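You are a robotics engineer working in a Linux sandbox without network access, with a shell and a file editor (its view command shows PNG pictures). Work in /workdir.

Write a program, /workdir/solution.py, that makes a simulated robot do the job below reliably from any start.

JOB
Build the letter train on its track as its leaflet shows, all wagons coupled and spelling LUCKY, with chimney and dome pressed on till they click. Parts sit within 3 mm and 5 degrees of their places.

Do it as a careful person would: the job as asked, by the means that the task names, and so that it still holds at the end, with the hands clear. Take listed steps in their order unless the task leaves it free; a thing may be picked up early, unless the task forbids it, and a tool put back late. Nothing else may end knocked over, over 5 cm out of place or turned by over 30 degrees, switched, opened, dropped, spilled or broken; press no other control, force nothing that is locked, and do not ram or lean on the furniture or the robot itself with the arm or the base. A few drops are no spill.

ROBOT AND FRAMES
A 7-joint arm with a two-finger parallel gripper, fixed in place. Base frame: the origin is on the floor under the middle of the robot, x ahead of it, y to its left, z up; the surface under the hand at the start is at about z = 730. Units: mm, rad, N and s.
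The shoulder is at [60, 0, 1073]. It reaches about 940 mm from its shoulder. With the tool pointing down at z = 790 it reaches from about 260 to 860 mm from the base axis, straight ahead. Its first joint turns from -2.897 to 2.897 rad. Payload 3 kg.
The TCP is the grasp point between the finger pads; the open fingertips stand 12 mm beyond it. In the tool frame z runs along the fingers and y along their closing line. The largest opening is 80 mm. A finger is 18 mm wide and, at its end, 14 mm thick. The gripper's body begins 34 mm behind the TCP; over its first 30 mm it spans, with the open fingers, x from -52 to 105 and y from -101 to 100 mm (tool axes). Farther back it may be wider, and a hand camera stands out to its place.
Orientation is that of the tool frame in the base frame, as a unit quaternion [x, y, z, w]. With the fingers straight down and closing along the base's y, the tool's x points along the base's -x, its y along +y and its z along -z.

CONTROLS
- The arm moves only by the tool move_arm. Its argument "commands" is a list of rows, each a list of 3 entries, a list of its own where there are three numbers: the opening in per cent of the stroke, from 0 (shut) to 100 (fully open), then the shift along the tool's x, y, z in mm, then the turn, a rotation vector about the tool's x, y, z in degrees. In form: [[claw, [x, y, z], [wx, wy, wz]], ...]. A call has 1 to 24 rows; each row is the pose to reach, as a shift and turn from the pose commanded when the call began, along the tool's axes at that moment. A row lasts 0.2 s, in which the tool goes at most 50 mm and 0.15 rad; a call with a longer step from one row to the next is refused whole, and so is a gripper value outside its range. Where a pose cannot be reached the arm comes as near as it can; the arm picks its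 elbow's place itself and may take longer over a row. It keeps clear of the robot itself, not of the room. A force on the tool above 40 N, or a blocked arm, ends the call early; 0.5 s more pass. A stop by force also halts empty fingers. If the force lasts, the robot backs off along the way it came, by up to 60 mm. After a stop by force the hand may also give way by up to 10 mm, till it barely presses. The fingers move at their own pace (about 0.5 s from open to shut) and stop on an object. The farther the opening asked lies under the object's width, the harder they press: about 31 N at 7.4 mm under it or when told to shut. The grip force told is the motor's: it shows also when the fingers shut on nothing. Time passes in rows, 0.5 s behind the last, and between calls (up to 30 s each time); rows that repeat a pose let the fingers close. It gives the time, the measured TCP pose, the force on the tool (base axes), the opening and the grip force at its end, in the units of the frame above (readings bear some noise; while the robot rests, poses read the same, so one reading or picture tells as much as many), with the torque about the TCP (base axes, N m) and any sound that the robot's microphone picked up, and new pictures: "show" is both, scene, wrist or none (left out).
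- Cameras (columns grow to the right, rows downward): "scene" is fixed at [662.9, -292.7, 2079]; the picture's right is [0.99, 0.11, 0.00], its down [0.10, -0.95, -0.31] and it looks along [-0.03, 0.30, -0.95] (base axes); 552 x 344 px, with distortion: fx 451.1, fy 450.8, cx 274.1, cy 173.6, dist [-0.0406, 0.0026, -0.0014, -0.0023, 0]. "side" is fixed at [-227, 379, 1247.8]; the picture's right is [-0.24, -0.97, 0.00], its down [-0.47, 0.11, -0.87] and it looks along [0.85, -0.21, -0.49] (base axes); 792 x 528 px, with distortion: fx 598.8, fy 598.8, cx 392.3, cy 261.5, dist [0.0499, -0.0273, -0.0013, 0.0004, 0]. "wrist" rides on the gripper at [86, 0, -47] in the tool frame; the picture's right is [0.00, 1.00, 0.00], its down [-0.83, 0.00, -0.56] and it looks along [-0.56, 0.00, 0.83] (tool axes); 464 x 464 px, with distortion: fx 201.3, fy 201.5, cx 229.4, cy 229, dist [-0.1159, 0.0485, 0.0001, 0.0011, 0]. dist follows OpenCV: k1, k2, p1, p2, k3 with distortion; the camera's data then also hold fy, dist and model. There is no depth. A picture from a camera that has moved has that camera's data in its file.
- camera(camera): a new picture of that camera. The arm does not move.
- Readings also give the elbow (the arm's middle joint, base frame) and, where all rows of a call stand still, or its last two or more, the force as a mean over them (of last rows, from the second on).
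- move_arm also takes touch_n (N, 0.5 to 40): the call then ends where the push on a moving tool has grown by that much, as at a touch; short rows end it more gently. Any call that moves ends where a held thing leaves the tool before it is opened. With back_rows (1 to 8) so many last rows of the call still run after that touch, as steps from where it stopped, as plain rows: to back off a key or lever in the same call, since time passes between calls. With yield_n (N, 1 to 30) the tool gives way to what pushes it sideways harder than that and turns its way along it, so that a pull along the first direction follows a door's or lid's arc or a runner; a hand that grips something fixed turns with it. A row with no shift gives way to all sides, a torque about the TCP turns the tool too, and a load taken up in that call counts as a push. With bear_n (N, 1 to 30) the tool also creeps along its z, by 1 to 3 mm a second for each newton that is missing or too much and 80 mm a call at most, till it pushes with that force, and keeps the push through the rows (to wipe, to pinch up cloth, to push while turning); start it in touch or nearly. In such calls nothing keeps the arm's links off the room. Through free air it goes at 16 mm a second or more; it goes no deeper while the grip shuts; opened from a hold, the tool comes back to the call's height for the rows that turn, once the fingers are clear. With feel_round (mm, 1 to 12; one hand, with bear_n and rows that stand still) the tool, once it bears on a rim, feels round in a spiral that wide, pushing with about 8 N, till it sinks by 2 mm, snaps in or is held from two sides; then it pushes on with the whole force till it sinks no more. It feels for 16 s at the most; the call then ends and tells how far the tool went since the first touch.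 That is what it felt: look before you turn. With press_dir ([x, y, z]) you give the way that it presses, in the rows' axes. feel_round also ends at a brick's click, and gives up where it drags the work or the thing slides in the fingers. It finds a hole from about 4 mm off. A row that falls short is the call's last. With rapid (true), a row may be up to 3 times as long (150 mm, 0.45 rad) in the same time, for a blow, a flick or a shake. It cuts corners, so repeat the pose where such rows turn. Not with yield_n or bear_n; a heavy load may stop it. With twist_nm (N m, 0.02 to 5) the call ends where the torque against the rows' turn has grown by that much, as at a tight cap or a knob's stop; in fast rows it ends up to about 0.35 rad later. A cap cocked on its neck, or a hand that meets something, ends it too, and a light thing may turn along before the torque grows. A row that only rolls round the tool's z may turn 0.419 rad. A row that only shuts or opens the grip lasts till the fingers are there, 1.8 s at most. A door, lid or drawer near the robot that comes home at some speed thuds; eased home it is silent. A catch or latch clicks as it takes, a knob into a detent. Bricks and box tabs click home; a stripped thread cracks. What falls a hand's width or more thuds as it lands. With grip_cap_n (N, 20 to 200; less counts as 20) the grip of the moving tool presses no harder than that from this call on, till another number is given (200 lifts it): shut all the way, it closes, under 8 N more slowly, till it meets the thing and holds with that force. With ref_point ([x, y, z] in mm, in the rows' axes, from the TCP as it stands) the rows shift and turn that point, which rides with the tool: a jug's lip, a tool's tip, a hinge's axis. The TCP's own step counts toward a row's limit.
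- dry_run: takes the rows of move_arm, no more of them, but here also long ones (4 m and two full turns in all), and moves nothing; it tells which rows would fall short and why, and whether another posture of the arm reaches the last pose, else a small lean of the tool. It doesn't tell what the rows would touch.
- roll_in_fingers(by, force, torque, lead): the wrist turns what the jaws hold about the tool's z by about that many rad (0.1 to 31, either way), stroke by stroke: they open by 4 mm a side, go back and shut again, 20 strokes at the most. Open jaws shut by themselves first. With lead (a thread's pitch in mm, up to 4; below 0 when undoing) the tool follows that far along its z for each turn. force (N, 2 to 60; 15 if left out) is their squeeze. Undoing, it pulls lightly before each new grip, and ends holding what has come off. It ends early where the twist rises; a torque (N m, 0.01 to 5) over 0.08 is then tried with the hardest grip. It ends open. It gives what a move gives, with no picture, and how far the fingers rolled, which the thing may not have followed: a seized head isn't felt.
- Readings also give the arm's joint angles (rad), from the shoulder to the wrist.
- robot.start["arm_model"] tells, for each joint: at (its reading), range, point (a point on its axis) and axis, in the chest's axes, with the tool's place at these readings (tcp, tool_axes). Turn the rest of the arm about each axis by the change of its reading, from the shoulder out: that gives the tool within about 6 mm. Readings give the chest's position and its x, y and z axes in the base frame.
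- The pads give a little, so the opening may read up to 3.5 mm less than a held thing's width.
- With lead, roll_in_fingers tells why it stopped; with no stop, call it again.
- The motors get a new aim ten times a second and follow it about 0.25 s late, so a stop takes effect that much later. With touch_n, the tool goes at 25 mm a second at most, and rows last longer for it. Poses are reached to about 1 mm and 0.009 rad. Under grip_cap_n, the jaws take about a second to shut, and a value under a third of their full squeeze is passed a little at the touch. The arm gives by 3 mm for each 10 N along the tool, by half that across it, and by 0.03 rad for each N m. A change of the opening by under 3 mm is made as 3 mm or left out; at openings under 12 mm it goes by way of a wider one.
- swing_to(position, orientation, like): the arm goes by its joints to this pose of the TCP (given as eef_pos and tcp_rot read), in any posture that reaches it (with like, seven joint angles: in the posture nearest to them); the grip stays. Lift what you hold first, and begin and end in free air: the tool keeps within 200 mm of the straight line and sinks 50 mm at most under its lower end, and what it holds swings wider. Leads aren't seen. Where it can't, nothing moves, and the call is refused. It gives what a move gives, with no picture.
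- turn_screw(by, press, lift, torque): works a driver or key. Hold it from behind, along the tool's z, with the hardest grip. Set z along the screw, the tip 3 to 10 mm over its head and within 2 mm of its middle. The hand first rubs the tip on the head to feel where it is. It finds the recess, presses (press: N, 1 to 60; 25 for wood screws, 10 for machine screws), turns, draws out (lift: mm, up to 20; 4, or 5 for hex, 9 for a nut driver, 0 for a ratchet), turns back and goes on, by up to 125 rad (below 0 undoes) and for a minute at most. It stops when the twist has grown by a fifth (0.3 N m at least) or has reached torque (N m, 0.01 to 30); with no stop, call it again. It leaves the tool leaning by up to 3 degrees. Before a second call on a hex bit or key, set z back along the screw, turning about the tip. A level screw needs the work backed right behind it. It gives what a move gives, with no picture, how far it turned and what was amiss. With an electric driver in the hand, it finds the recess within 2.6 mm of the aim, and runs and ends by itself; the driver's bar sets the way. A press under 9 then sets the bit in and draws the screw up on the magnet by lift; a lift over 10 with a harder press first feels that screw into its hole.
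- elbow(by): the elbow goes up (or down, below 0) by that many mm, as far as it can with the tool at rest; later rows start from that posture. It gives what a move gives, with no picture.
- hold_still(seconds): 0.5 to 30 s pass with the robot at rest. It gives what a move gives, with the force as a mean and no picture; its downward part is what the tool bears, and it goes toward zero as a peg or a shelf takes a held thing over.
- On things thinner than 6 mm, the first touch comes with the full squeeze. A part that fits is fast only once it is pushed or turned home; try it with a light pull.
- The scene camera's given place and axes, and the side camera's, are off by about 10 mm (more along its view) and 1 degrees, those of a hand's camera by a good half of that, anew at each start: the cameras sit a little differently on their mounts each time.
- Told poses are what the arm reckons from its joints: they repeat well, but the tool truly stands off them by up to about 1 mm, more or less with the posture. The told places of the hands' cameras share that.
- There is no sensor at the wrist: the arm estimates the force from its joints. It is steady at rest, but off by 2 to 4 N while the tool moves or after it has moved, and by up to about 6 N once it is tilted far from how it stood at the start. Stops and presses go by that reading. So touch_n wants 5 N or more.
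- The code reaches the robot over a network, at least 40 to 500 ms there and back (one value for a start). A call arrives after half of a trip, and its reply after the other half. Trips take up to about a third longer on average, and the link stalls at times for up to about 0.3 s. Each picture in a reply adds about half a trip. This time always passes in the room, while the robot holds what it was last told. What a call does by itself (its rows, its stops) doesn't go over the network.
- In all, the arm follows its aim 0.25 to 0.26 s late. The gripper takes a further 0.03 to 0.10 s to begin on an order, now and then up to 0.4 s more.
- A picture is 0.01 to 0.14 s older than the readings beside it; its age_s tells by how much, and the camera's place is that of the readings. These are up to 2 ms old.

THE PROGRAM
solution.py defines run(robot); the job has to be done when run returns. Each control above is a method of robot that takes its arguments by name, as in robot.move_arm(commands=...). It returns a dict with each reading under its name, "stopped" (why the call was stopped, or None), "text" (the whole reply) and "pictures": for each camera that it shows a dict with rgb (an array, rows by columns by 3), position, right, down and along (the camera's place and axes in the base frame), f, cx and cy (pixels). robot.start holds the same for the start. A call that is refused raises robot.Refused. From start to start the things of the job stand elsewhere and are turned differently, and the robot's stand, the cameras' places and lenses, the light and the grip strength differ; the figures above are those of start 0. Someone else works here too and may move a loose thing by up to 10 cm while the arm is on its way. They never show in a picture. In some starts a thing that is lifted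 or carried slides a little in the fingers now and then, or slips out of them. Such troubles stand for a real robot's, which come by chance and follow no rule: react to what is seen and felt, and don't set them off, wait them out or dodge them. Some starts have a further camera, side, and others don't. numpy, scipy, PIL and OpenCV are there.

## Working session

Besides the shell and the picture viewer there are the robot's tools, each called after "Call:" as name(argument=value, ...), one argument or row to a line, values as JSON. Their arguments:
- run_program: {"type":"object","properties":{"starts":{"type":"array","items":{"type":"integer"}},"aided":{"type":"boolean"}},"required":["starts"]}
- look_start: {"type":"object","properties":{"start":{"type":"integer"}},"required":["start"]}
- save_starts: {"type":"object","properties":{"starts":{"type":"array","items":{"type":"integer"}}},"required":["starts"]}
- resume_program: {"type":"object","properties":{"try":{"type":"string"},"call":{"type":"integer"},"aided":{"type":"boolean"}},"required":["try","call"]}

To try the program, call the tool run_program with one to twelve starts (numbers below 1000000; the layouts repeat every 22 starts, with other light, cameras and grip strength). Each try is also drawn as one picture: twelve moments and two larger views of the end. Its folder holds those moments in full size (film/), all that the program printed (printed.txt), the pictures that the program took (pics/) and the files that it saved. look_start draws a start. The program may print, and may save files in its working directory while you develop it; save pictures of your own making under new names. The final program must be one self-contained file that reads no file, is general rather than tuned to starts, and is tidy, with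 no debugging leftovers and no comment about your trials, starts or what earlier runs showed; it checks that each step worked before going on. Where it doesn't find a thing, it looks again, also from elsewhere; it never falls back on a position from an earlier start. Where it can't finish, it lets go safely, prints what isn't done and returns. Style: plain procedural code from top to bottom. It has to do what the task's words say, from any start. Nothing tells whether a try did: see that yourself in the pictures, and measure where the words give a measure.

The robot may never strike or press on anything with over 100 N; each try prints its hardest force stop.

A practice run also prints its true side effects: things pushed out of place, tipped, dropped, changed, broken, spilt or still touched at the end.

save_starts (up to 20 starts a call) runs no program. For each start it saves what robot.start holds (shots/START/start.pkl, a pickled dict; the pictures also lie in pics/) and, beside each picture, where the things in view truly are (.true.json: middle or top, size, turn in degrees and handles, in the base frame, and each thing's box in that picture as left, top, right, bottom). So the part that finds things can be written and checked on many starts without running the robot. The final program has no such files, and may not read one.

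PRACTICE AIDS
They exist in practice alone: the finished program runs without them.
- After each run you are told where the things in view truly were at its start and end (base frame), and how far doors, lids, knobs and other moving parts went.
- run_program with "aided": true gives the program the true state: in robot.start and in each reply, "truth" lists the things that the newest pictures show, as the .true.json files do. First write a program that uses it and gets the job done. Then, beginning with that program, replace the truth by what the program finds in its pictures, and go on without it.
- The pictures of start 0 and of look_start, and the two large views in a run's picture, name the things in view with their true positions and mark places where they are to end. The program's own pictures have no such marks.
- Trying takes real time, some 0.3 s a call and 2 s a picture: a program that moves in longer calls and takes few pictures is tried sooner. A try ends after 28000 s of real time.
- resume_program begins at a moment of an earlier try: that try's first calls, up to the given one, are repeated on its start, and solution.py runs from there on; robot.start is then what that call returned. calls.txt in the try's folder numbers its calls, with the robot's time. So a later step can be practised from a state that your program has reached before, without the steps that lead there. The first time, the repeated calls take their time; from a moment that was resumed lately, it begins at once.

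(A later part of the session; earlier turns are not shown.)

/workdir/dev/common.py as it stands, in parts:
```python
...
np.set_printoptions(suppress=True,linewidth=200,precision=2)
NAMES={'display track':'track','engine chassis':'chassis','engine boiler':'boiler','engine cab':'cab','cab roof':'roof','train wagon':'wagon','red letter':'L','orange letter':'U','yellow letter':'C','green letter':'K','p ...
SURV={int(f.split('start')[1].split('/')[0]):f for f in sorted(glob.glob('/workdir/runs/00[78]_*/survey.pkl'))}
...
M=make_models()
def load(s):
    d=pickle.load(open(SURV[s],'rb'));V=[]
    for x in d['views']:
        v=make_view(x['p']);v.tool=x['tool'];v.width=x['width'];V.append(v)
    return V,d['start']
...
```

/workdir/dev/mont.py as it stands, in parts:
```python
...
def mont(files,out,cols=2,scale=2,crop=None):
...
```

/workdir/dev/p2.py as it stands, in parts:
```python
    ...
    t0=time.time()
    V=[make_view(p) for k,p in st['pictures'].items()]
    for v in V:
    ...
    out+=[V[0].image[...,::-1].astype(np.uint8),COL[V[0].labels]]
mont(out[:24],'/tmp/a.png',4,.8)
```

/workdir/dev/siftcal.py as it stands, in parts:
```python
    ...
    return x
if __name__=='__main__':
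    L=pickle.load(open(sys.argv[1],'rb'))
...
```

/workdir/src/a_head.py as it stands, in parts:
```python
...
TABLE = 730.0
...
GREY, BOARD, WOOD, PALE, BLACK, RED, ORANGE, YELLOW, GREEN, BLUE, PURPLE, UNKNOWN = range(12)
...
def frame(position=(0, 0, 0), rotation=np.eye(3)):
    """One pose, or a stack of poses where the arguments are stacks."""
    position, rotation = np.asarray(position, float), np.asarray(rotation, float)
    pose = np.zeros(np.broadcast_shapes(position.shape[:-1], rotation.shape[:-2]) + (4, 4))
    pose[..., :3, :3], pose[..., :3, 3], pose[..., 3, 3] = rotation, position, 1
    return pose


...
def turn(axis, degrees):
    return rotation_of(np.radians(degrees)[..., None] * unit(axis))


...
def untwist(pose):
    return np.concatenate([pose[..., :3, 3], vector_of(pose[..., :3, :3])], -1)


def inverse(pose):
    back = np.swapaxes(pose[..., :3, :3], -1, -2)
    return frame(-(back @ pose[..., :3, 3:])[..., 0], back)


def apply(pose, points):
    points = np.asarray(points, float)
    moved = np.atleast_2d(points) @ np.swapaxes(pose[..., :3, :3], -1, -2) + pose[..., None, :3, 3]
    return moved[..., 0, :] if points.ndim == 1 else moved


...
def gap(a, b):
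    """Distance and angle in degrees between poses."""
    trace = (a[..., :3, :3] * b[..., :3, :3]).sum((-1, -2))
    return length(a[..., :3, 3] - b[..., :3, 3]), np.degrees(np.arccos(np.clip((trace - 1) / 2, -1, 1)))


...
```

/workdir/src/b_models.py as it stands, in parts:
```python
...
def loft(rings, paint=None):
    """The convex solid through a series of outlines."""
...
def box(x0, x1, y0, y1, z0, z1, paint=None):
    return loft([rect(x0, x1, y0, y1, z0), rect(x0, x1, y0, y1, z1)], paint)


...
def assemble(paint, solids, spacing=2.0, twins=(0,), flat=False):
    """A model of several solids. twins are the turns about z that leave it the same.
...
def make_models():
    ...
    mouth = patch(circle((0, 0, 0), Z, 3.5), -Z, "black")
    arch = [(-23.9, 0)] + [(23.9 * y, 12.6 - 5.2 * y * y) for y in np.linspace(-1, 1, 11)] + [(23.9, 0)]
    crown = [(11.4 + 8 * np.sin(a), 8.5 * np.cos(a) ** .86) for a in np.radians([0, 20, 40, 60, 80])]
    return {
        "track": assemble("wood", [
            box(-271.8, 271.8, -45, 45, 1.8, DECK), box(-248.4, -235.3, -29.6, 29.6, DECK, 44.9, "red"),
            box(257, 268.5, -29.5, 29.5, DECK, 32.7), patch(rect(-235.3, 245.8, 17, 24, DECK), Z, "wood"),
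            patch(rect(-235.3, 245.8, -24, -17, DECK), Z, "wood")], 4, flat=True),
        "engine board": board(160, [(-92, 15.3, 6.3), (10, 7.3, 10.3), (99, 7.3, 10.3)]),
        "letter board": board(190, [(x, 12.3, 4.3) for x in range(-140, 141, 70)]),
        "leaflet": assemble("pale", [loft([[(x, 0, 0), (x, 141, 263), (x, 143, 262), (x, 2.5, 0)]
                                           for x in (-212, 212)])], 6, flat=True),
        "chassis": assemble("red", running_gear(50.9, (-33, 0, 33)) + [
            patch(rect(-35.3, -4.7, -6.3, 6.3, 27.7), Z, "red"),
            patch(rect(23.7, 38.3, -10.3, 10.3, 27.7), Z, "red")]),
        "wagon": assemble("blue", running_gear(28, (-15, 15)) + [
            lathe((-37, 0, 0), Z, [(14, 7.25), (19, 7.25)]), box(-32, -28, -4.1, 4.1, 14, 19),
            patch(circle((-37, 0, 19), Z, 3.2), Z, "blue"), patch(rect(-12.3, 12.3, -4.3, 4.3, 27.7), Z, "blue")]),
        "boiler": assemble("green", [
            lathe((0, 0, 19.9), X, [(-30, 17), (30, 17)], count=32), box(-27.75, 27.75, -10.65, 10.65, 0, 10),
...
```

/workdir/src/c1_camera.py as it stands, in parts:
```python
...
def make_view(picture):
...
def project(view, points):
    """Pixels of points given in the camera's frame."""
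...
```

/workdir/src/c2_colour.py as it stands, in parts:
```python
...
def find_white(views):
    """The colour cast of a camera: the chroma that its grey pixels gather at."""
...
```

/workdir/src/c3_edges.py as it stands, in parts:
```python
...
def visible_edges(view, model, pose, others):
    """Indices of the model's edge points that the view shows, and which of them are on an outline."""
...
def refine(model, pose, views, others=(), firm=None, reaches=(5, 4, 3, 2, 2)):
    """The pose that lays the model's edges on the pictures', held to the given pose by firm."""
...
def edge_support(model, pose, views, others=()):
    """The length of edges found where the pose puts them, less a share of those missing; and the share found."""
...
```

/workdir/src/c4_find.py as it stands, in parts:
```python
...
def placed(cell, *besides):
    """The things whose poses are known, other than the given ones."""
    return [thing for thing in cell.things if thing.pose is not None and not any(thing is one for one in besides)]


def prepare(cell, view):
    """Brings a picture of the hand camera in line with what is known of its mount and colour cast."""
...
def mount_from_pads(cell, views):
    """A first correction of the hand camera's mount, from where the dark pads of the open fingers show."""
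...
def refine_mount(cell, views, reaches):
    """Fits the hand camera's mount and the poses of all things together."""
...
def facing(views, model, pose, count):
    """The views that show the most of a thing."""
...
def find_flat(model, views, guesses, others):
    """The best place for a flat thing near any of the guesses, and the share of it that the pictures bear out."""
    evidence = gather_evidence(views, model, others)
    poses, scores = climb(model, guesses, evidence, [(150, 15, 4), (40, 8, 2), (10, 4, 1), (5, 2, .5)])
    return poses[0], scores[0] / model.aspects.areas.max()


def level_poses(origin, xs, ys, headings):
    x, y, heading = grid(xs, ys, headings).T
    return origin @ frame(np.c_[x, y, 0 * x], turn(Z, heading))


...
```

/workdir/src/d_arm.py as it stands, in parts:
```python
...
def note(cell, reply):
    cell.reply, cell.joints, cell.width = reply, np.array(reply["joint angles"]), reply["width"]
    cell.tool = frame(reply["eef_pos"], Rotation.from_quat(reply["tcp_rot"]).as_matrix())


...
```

```bash
cd /workdir && cat > dev/p3.py <<'E'
from common import *
def draw(v,things,scale=2):
    im=cv2.resize(v.image[...,::-1].astype(np.uint8),None,fx=scale,fy=scale,interpolation=cv2.INTER_CUBIC)
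    for t in things:
        if t.pose is None: continue
        idx,_=visible_edges(v,t.model,t.pose,[o for o in things if o is not t and o.pose is not None])
        for p in project(v,apply(inverse(v.pose)@t.pose,t.model.edges.points[idx])):
            x,y=np.round((p+.5)*scale-.5).astype(int); im[y,x]=(255,255,0) if t.model.paint!=BLUE else (0,255,255)
    return im[::-1,::-1]
def flats(s):
    V,st=load(s);cell=Bag(things=[]);note(cell,st);cell.lens=inverse(cell.tool)@make_view(st['pictures']['wrist']).told
    cell.white=find_white(V);cell.mount=mount_from_pads(cell,V)
    for v in V: prepare(cell,v)
    t=[q for q in st['truth'] if q['name']=='display track'][0]
    T=frame(t['centre'][:2]+[TABLE],turn(Z,t['yaw']))
    B=T@frame(rotation=turn(Z,180)) if apply(inverse(T),(60,0,0))[1]>0 else T
    cell.bench=B@frame((12,-9,0),turn(Z,1))
    t0=time.time()
    R=lambda a,b,c:np.arange(a,b+1,c)
    for name,xs,ys,hs in (('track',R(-60,60,20),R(-40,40,20),(0,180)),('engine board',R(-480,-180,25),R(-240,-140,25),R(-12,12,6)),('letter board',R(-20,300,25),R(-240,-140,25),R(-12,12,6)),('leaflet',R(-300,300,30),R(40,220,30),R(-15,15,7.5))):
        m=M[name];pose,sc=find_flat(m,V,level_poses(cell.bench,xs,ys,hs),placed(cell))
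        p2=refine(m,pose,facing(V,m,pose,8),placed(cell),LEVEL,(8,6,4,3))
        cell.things.append(Bag(name=name,model=m,pose=p2))
        u=untwist(inverse(B)@p2)
        print(s,name,round(sc,2),np.round(gap(pose,p2),1),u[:3],np.degrees(u[3:]),round(edge_support(m,p2,V)[1],2),round(time.time()-t0,1))
    m0=cell.mount
    refine_mount(cell,V,(5,4,3,3,2,2))
    print('  mount',m0[:3,3],cell.mount[:3,3],np.degrees(untwist(cell.mount)[3:]),'track',np.round(gap(cell.things[0].pose,T),2),[round(edge_support(t.model,t.pose,V)[1],2) for t in cell.things],[round(t.pose[2,3]-TABLE,1) for t in cell.things],round(time.time()-t0,1))
    return cell,V,st
if __name__=='__main__':
    out=[]
    for s in map(int,sys.argv[1:]):
        cell,V,st=flats(s)
        out+=[draw(V[k],cell.things) for k in (4,10)]
    mont(out[:4],'/tmp/a.png',2,1)
E
cd dev && python p3.py 0 8 13 18
```

```text
0 track 0.23 [3.7 0.3] [ 1.28  0.09 -0.68] [0.1  0.05 0.2 ] 0.74 0.3
0 engine board 0.25 [1.6 0.5] [-234.57 -166.37   -1.31] [ 0.07  0.01 -0.44] 0.59 0.7
0 letter board 0.21 [2.  0.3] [ 211.1  -188.73   -1.56] [0.14 0.04 2.47] 0.57 1.1
0 leaflet 0.08 [7.9 1.3] [-11.57 160.42  -0.49] [-0.02 -0.07 -4.11] 0.2 1.5
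  mount [-2.84 -1.17  2.36] [-3.52  0.41  1.53] [ 0.21  0.16 -0.24] track [0.42 0.42] [np.float64(1.07), np.float64(0.74), np.float64(0.68), np.float64(0.22)] [np.float64(0.3), np.float64(-0.3), np.float64(-0.3), np.float64(0.1)] 1.8
8 track 0.23 [2.5 0.3] [-0.04 -0.18 -2.14] [  -0.09    0.07 -179.7 ] 0.33 0.3
8 engine board 0.19 [1.7 1.3] [-424.67 -180.87   -0.93] [-0.07 -0.01 -8.24] 0.24 0.7
8 letter board 0.2 [3.3 0.7] [  21.37 -229.88   -1.55] [ 0.16  0.   -3.28] 0.25 1.1
8 leaflet 0.07 [4.3 1.6] [-83.77 109.66  -2.37] [-0.01 -0.03 -2.89] 0.31 1.5
  mount [-3.04 -0.27 -0.36] [-1.26 -0.37 -0.62] [-0.11 -0.9  -0.12] track [0.51 0.26] [np.float64(1.0), np.float64(0.71), np.float64(0.68), np.float64(0.44)] [np.float64(0.4), np.float64(-0.5), np.float64(-0.3), np.float64(0.4)] 1.8
13 track 0.22 [3.  0.2] [-0.24  1.29 -1.74] [ 0.07  0.06 -0.41] 0.52 0.3
13 engine board 0.25 [3.4 0.4] [-227.67 -172.12   -1.41] [-0.07  0.03  1.22] 0.36 0.7
13 letter board 0.23 [2.4 0.3] [ 203.54 -191.1    -1.17] [-0.13  0.04 -2.29] 0.38 1.2
13 leaflet 0.06 [2.4 0.8] [-36.23 122.22  -1.28] [-0.01 -0.19 -6.78] 0.28 1.6
  mount [3.06 4.51 0.5 ] [2.29 5.1  0.76] [-0.23  0.52 -0.15] track [1.1  0.15] [np.float64(1.07), np.float64(0.73), np.float64(0.72), np.float64(0.32)] [np.float64(0.2), np.float64(-0.3), np.float64(-0.3), np.float64(0.5)] 1.9
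18 track 0.25 [2.8 0. ] [-1.34 -0.53  1.61] [0.03 0.01 0.07] 0.58 0.3
18 engine board 0.27 [2.2 0.1] [-189.74 -182.12    1.12] [0.1  0.01 0.97] 0.41 0.7
18 letter board 0.2 [1.2 0.4] [ 239.87 -174.28    0.6 ] [ 0.25 -0.03  1.03] 0.39 1.1
18 leaflet 0.08 [11.9  0.5] [ 88.91 106.58   4.48] [ 0.04  0.18 -5.62] 0.34 1.5
  mount [-2.76  3.    5.68] [-2.99  3.94  6.5 ] [ 0.65  0.07 -0.07] track [1.34 0.18] [np.float64(0.99), np.float64(0.72), np.float64(0.64), np.float64(0.74)] [np.float64(-0.1), np.float64(-1.1), np.float64(-0.8), np.float64(2.0)] 1.8
```

View /tmp/a.png

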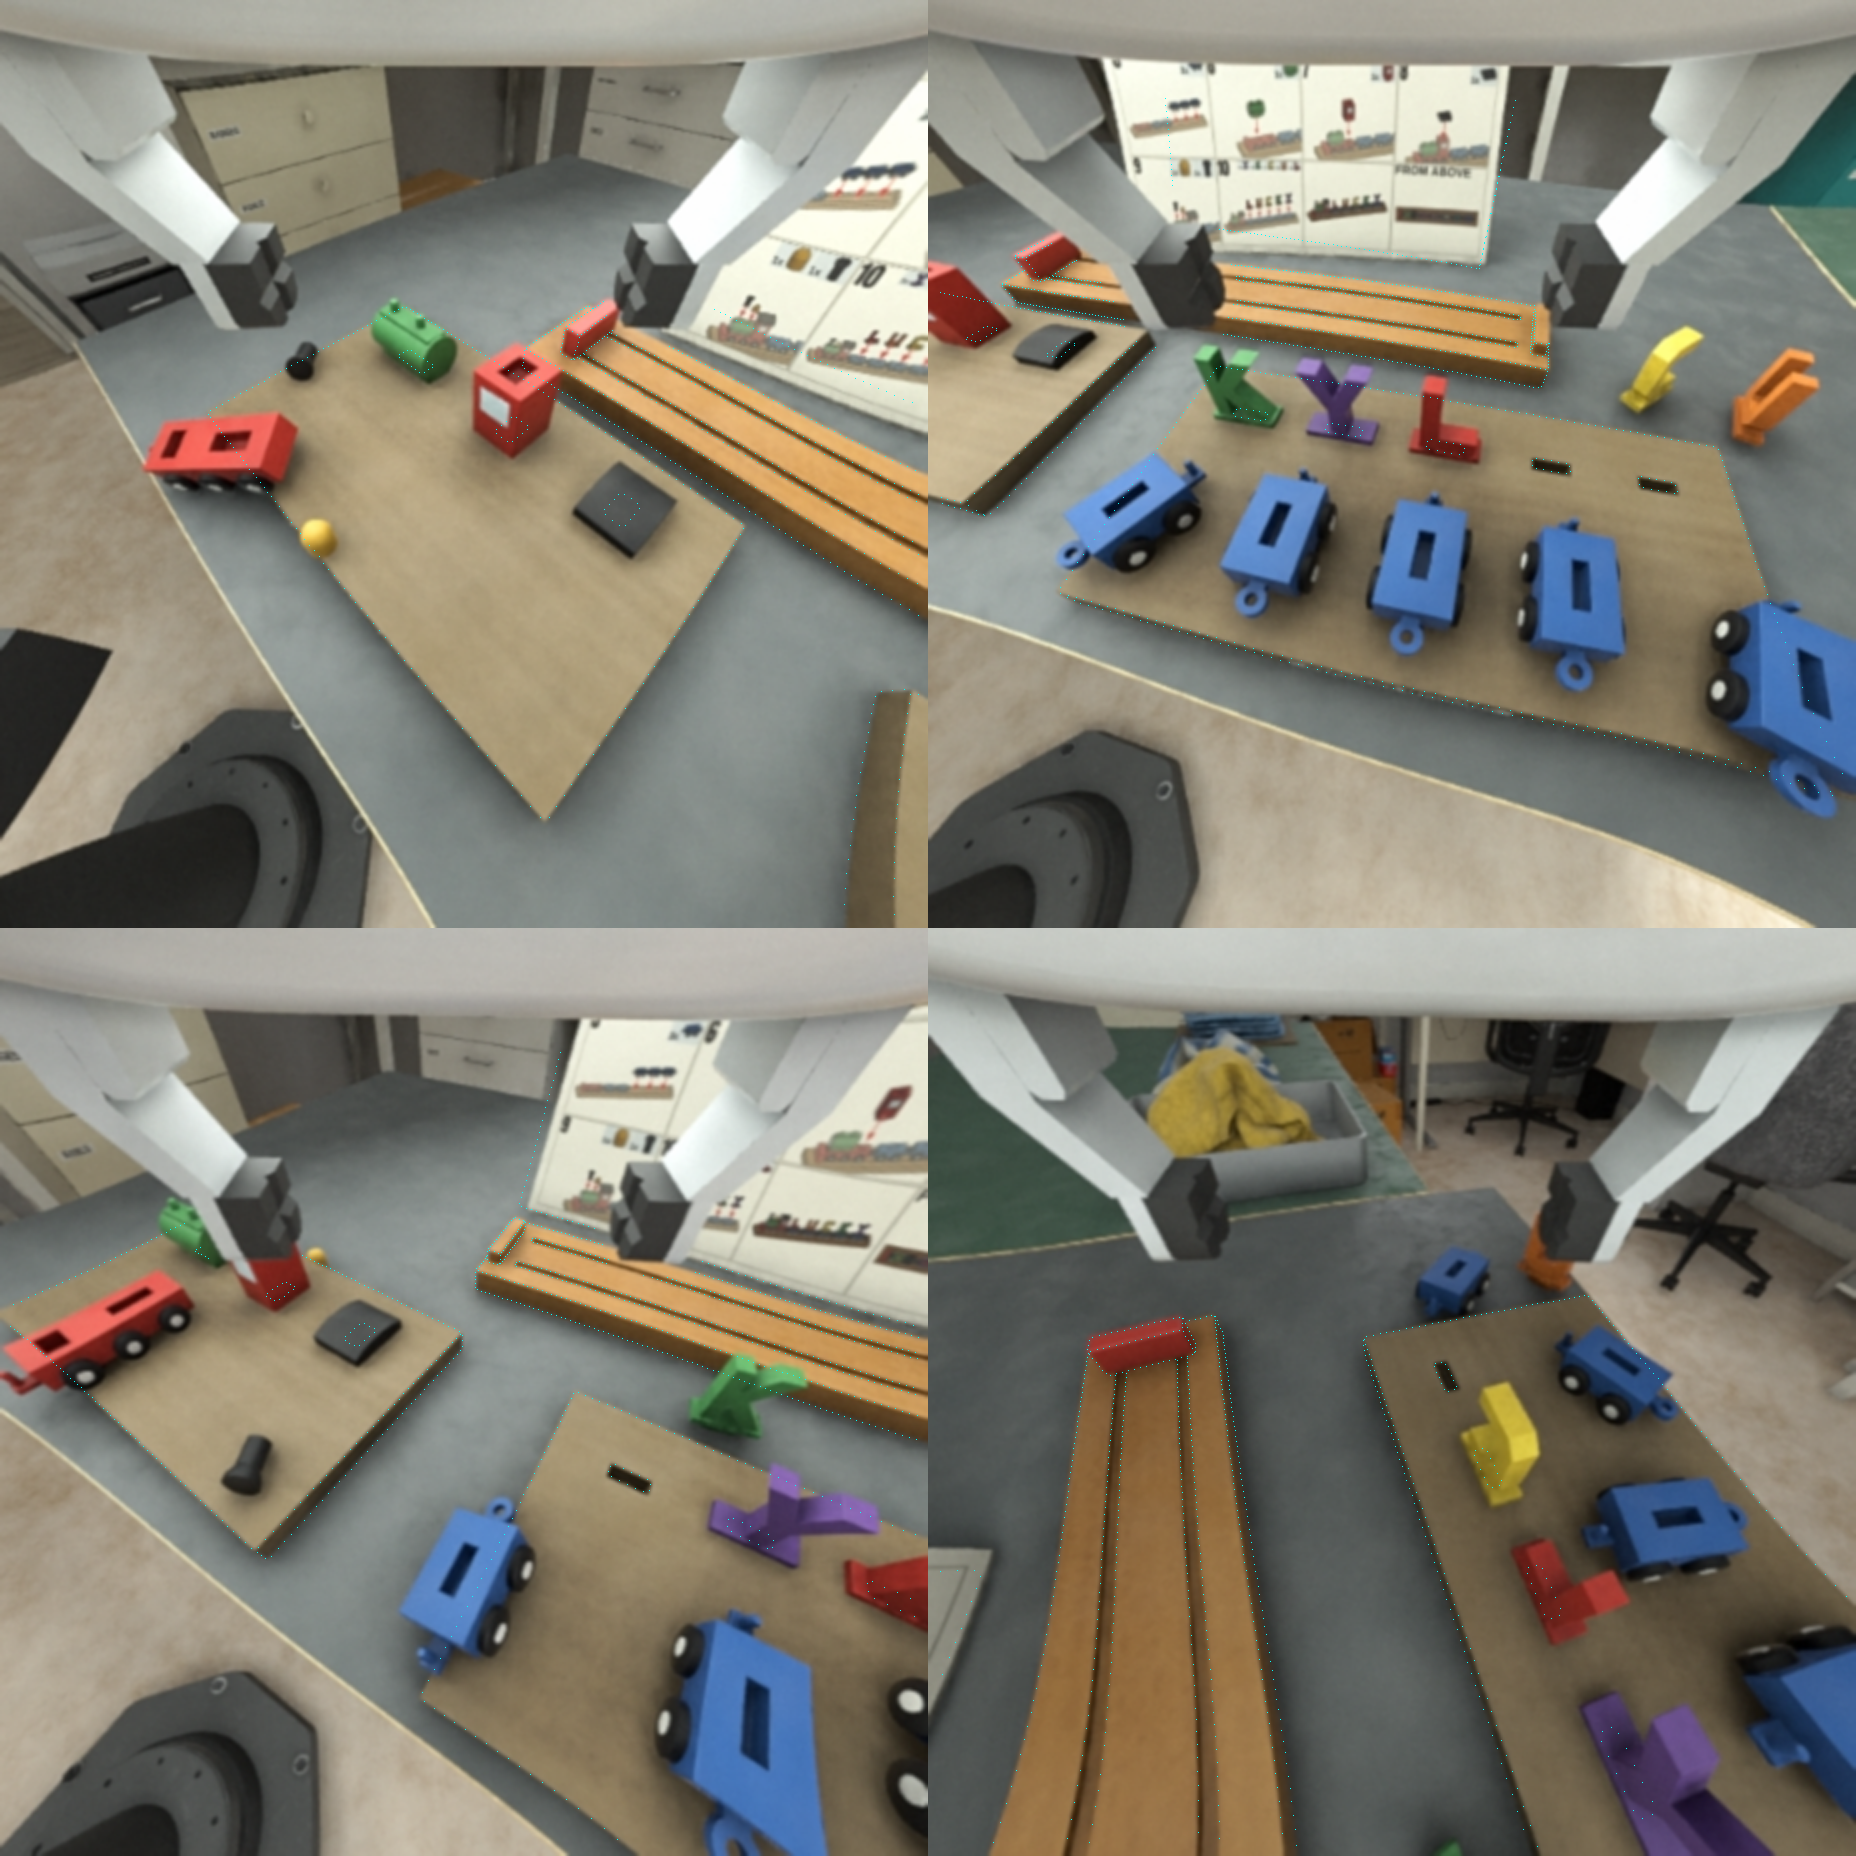

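```bash
cd /workdir && python - <<'E'
import json,glob
names=set()
for s in range(22):
    for f in glob.glob(f'shots/{s}/pics/*.true.json'):
        t=json.load(open(f))
        for q in (t if isinstance(t,list) else t['things']): names.add(q['name'])
print(names)
print(open(glob.glob('shots/0/pics/*scene*.true.json')[0]).read()[:700])
E
head -c 1500 /tmp/tr.txt
```

```text
{'engine chassis', 'engine chimney', 'green letter', 'purple letter', 'orange letter', 'engine boiler', 'engine cab', 'cab roof', 'yellow letter', 'train wagon', 'display track', 'red letter'}
{"time_s": 0.0, "things": [{"name": "display track", "centre": [670.0, 273.0, 753.0], "size": [544.0, 90.0, 46.0], "yaw": -45.0, "tilt": 0, "foot_top_z": [730.0, 776.0], "box": [224, 62, 357, 202]}, {"name": "engine chassis", "centre": [236.0, 323.0, 755.0], "size": [115.0, 46.0, 28.0], "yaw": 170.0, "tilt": 19, "foot_top_z": [722.0, 788.0]}, {"name": "engine boiler", "centre": [357.0, 422.0, 765.0], "size": [63.0, 34.0, 56.0], "yaw": -45.0, "tilt": 0, "foot_top_z": [737.0, 793.0], "box": [187, 65, 206, 86]}, {"name": "engine cab", "centre": [429.0, 349.0, 768.0], "size": [36.0, 38.0, 62.0], "yaw": -45.0, "tilt": 0, "foot_top_z": [737.0, 799.0], "box": [206, 85, 224, 107]}, {"name": "cab roo
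-- 0
   cab roof [492.0, 286.0, 749.0] [42.0, 48.0, 21.0] -45.0 0 [739.0, 760.0] 
   display track [670.0, 273.0, 753.0] [544.0, 90.0, 46.0] -45.0 0 [730.0, 776.0] 
   engine boiler [357.0, 422.0, 765.0] [63.0, 34.0, 56.0] -45.0 0 [737.0, 793.0] 
   engine cab [429.0, 349.0, 768.0] [36.0, 38.0, 62.0] -45.0 0 [737.0, 799.0] 
   engine chassis [236.0, 323.0, 755.0] [115.0, 46.0, 28.0] 170.0 19 [722.0, 788.0] 
   engine chimney [272.0, 415.0, 756.0] [21.0, 21.0, 29.0] 165.0 82 [740.0, 771.0] 
   green letter [616.0, 122.0, 768.0] [46.0, 18.0, 63.0] -42.0 0 [737.0, 800.0] 
   orange letter [943.0, -62.0, 761.0] [46.0, 18.0, 63.0] 32.0 0 [730.0, 793.0] 
   purple letter [668.0, 74.0, 768.0] [46.0, 18.0, 63.0] -42.0 0 [737.0, 800.0] 
   red letter [720.0, 27.0, 768.0] [46.0, 18.0, 63.0] -42.0 0 [737.0, 800.0] 
   train wagon [535.0, 65.0, 761.0] [86.0, 46.0, 28.0] 20.0 0 [747.0, 775.0] 
   train wagon [603.0, 10.0, 761.0] [86.0, 46.0, 28.0] 48.0 0 [747.0, 775.0] 
   train wagon [658.0, -40.0, 761.0] [86.0, 46.0, 28.0] 48.0 0 [747.0, 775.0] 
   train wagon [714.0, -91.0, 761.0] [86.0, 46.0, 28.0] 48.0 0 [747.0, 775.0] 
   train wagon [767.0, -171.0, 761.0] [86.0, 46.0, 28.0] 31.0 0 [747.0, 775.0] 
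   yellow letter [895.0, -2.0, 761.0] [46.0, 18.0, 63.0] 4.0 0 [730.0, 793.0] 
-- 1
   cab roof [530.0, 349.0, 744.0] [42.0, 48.0, 21.0] -16.0 23 [723.0, 765.0] 
   display track [640.0, 464.0, 753.0] [544.0, 90.0, 46.0] -44.0 0 [730.0, 776.0] 
   engine boiler [367.0, 560.0, 765.0] [63.0,
```

```bash
cd /workdir/dev && cat > p4.py <<'E'
from p3 import *
out=[]
for s in map(int,sys.argv[1:]):
    cell,V,st=flats(s)
    l=cell.things[-1]
    vs=facing(V,l.model,l.pose,3)
    out+=[draw(v,[l],1) for v in vs]
    v=make_view(st['pictures']['scene']);v.hidden=np.zeros(v.image.shape[:2],bool);out.append(draw(v,cell.things,1)[::-1,::-1][:,44:508])
mont(out,'/tmp/a.png',4,1)
E
python p4.py 0 13 18 5 | grep -E 'leaflet'
```

```text
0 leaflet 0.08 [7.9 1.3] [-11.57 160.42  -0.49] [-0.02 -0.07 -4.11] 0.2 1.6
13 leaflet 0.06 [2.4 0.8] [-36.23 122.22  -1.28] [-0.01 -0.19 -6.78] 0.28 1.5
18 leaflet 0.08 [11.9  0.5] [ 88.91 106.58   4.48] [ 0.04  0.18 -5.62] 0.34 1.5
5 leaflet 0.05 [3.6 1.1] [17.41 91.71  1.32] [-0.01  0.07 -1.82] 0.54 1.5
```

View /tmp/a.png

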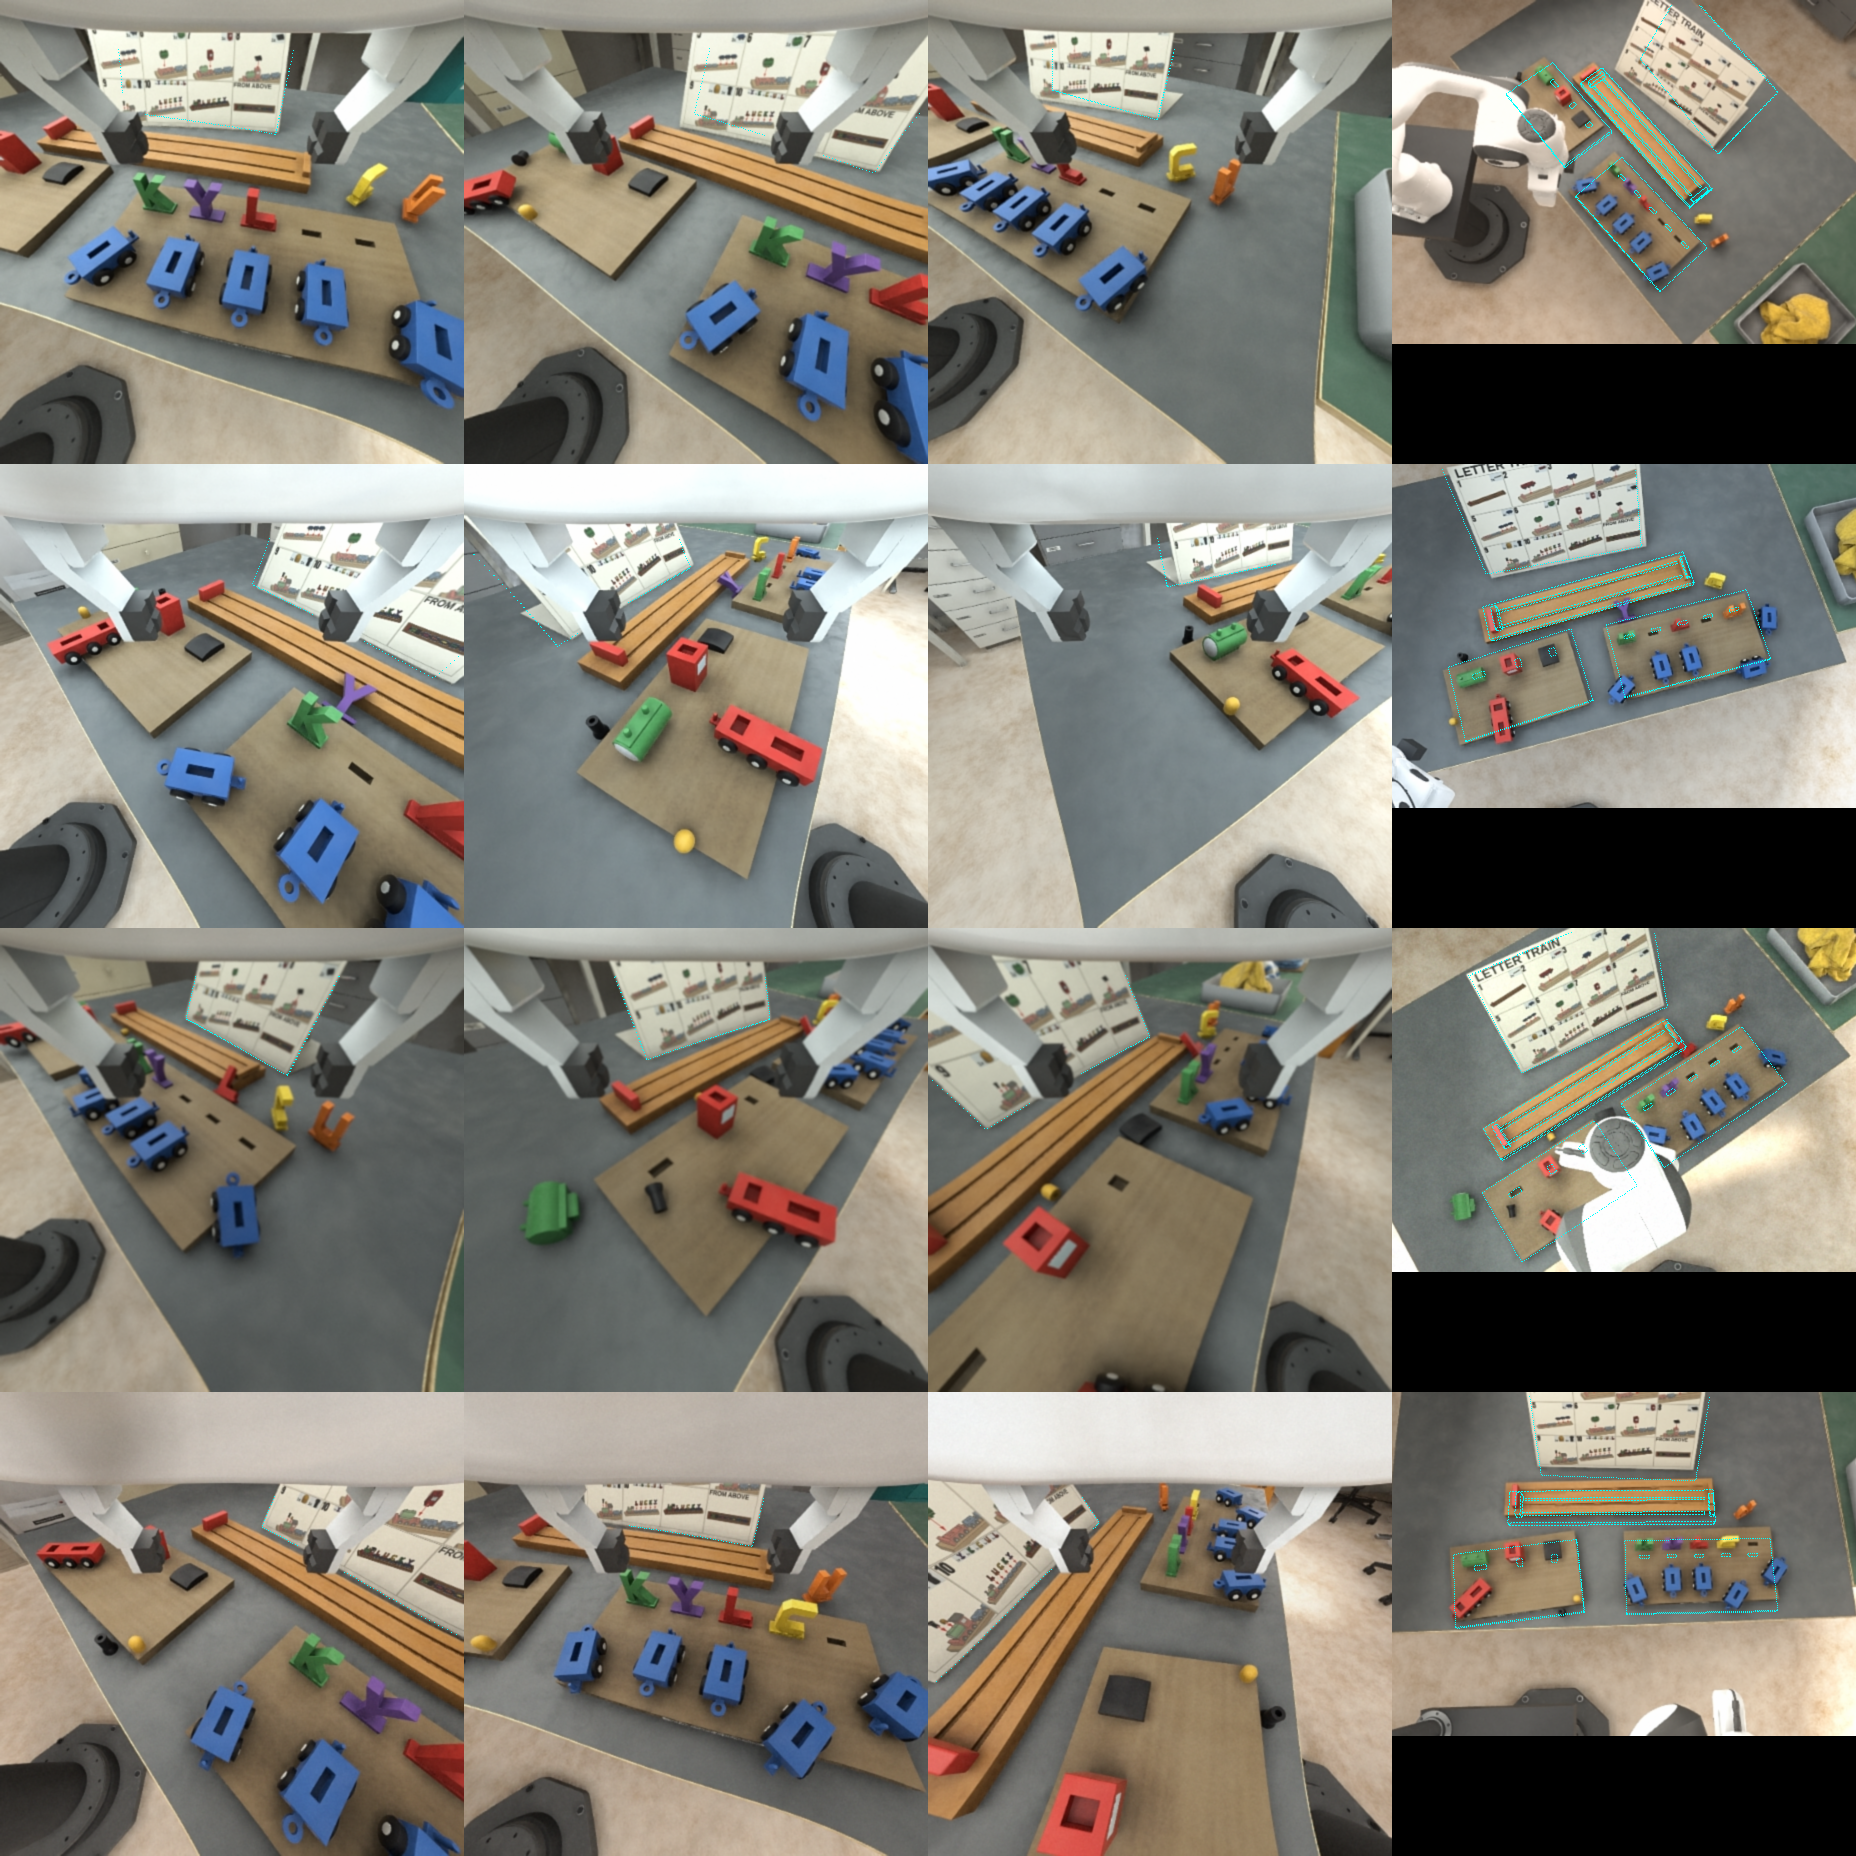

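```bash
cd /workdir && python - <<'E'
p='src/b_models.py';s=open(p).read()
s=s.replace('''        "leaflet": assemble("pale", [loft([[(x, 0, 0), (x, 141, 263), (x, 143, 262), (x, 2.5, 0)]
                                           for x in (-212, 212)])], 6, flat=True),''','''        "leaflet": assemble("pale", [loft([[(x, 0, 0), (x, 141, 263), (x, 143, 262), (x, 2.5, 0)] for x in (-212, 212)]),
                                     box(-212, 212, 2, 140, 0, 2)], 6, flat=True),''')
open(p,'w').write(s)
E
cd dev; python p4.py 0 13 8 1 | grep -E 'leaflet'
```

```text
0 leaflet 0.08 [4.  0.4] [-13.75 154.65   0.51] [ 0.   -0.17 -2.51] 0.23 1.6
13 leaflet 0.06 [4.5 0.6] [-12.81 117.41  -0.18] [-0.05  0.   -4.53] 0.43 1.7
8 leaflet 0.07 [4.1 1.8] [-83.11 107.86  -1.41] [ 0.   -0.   -2.86] 0.28 1.6
1 leaflet 0.09 [8.6 0.1] [95.26 99.83  3.06] [0.   0.1  5.98] 0.31 1.6
```

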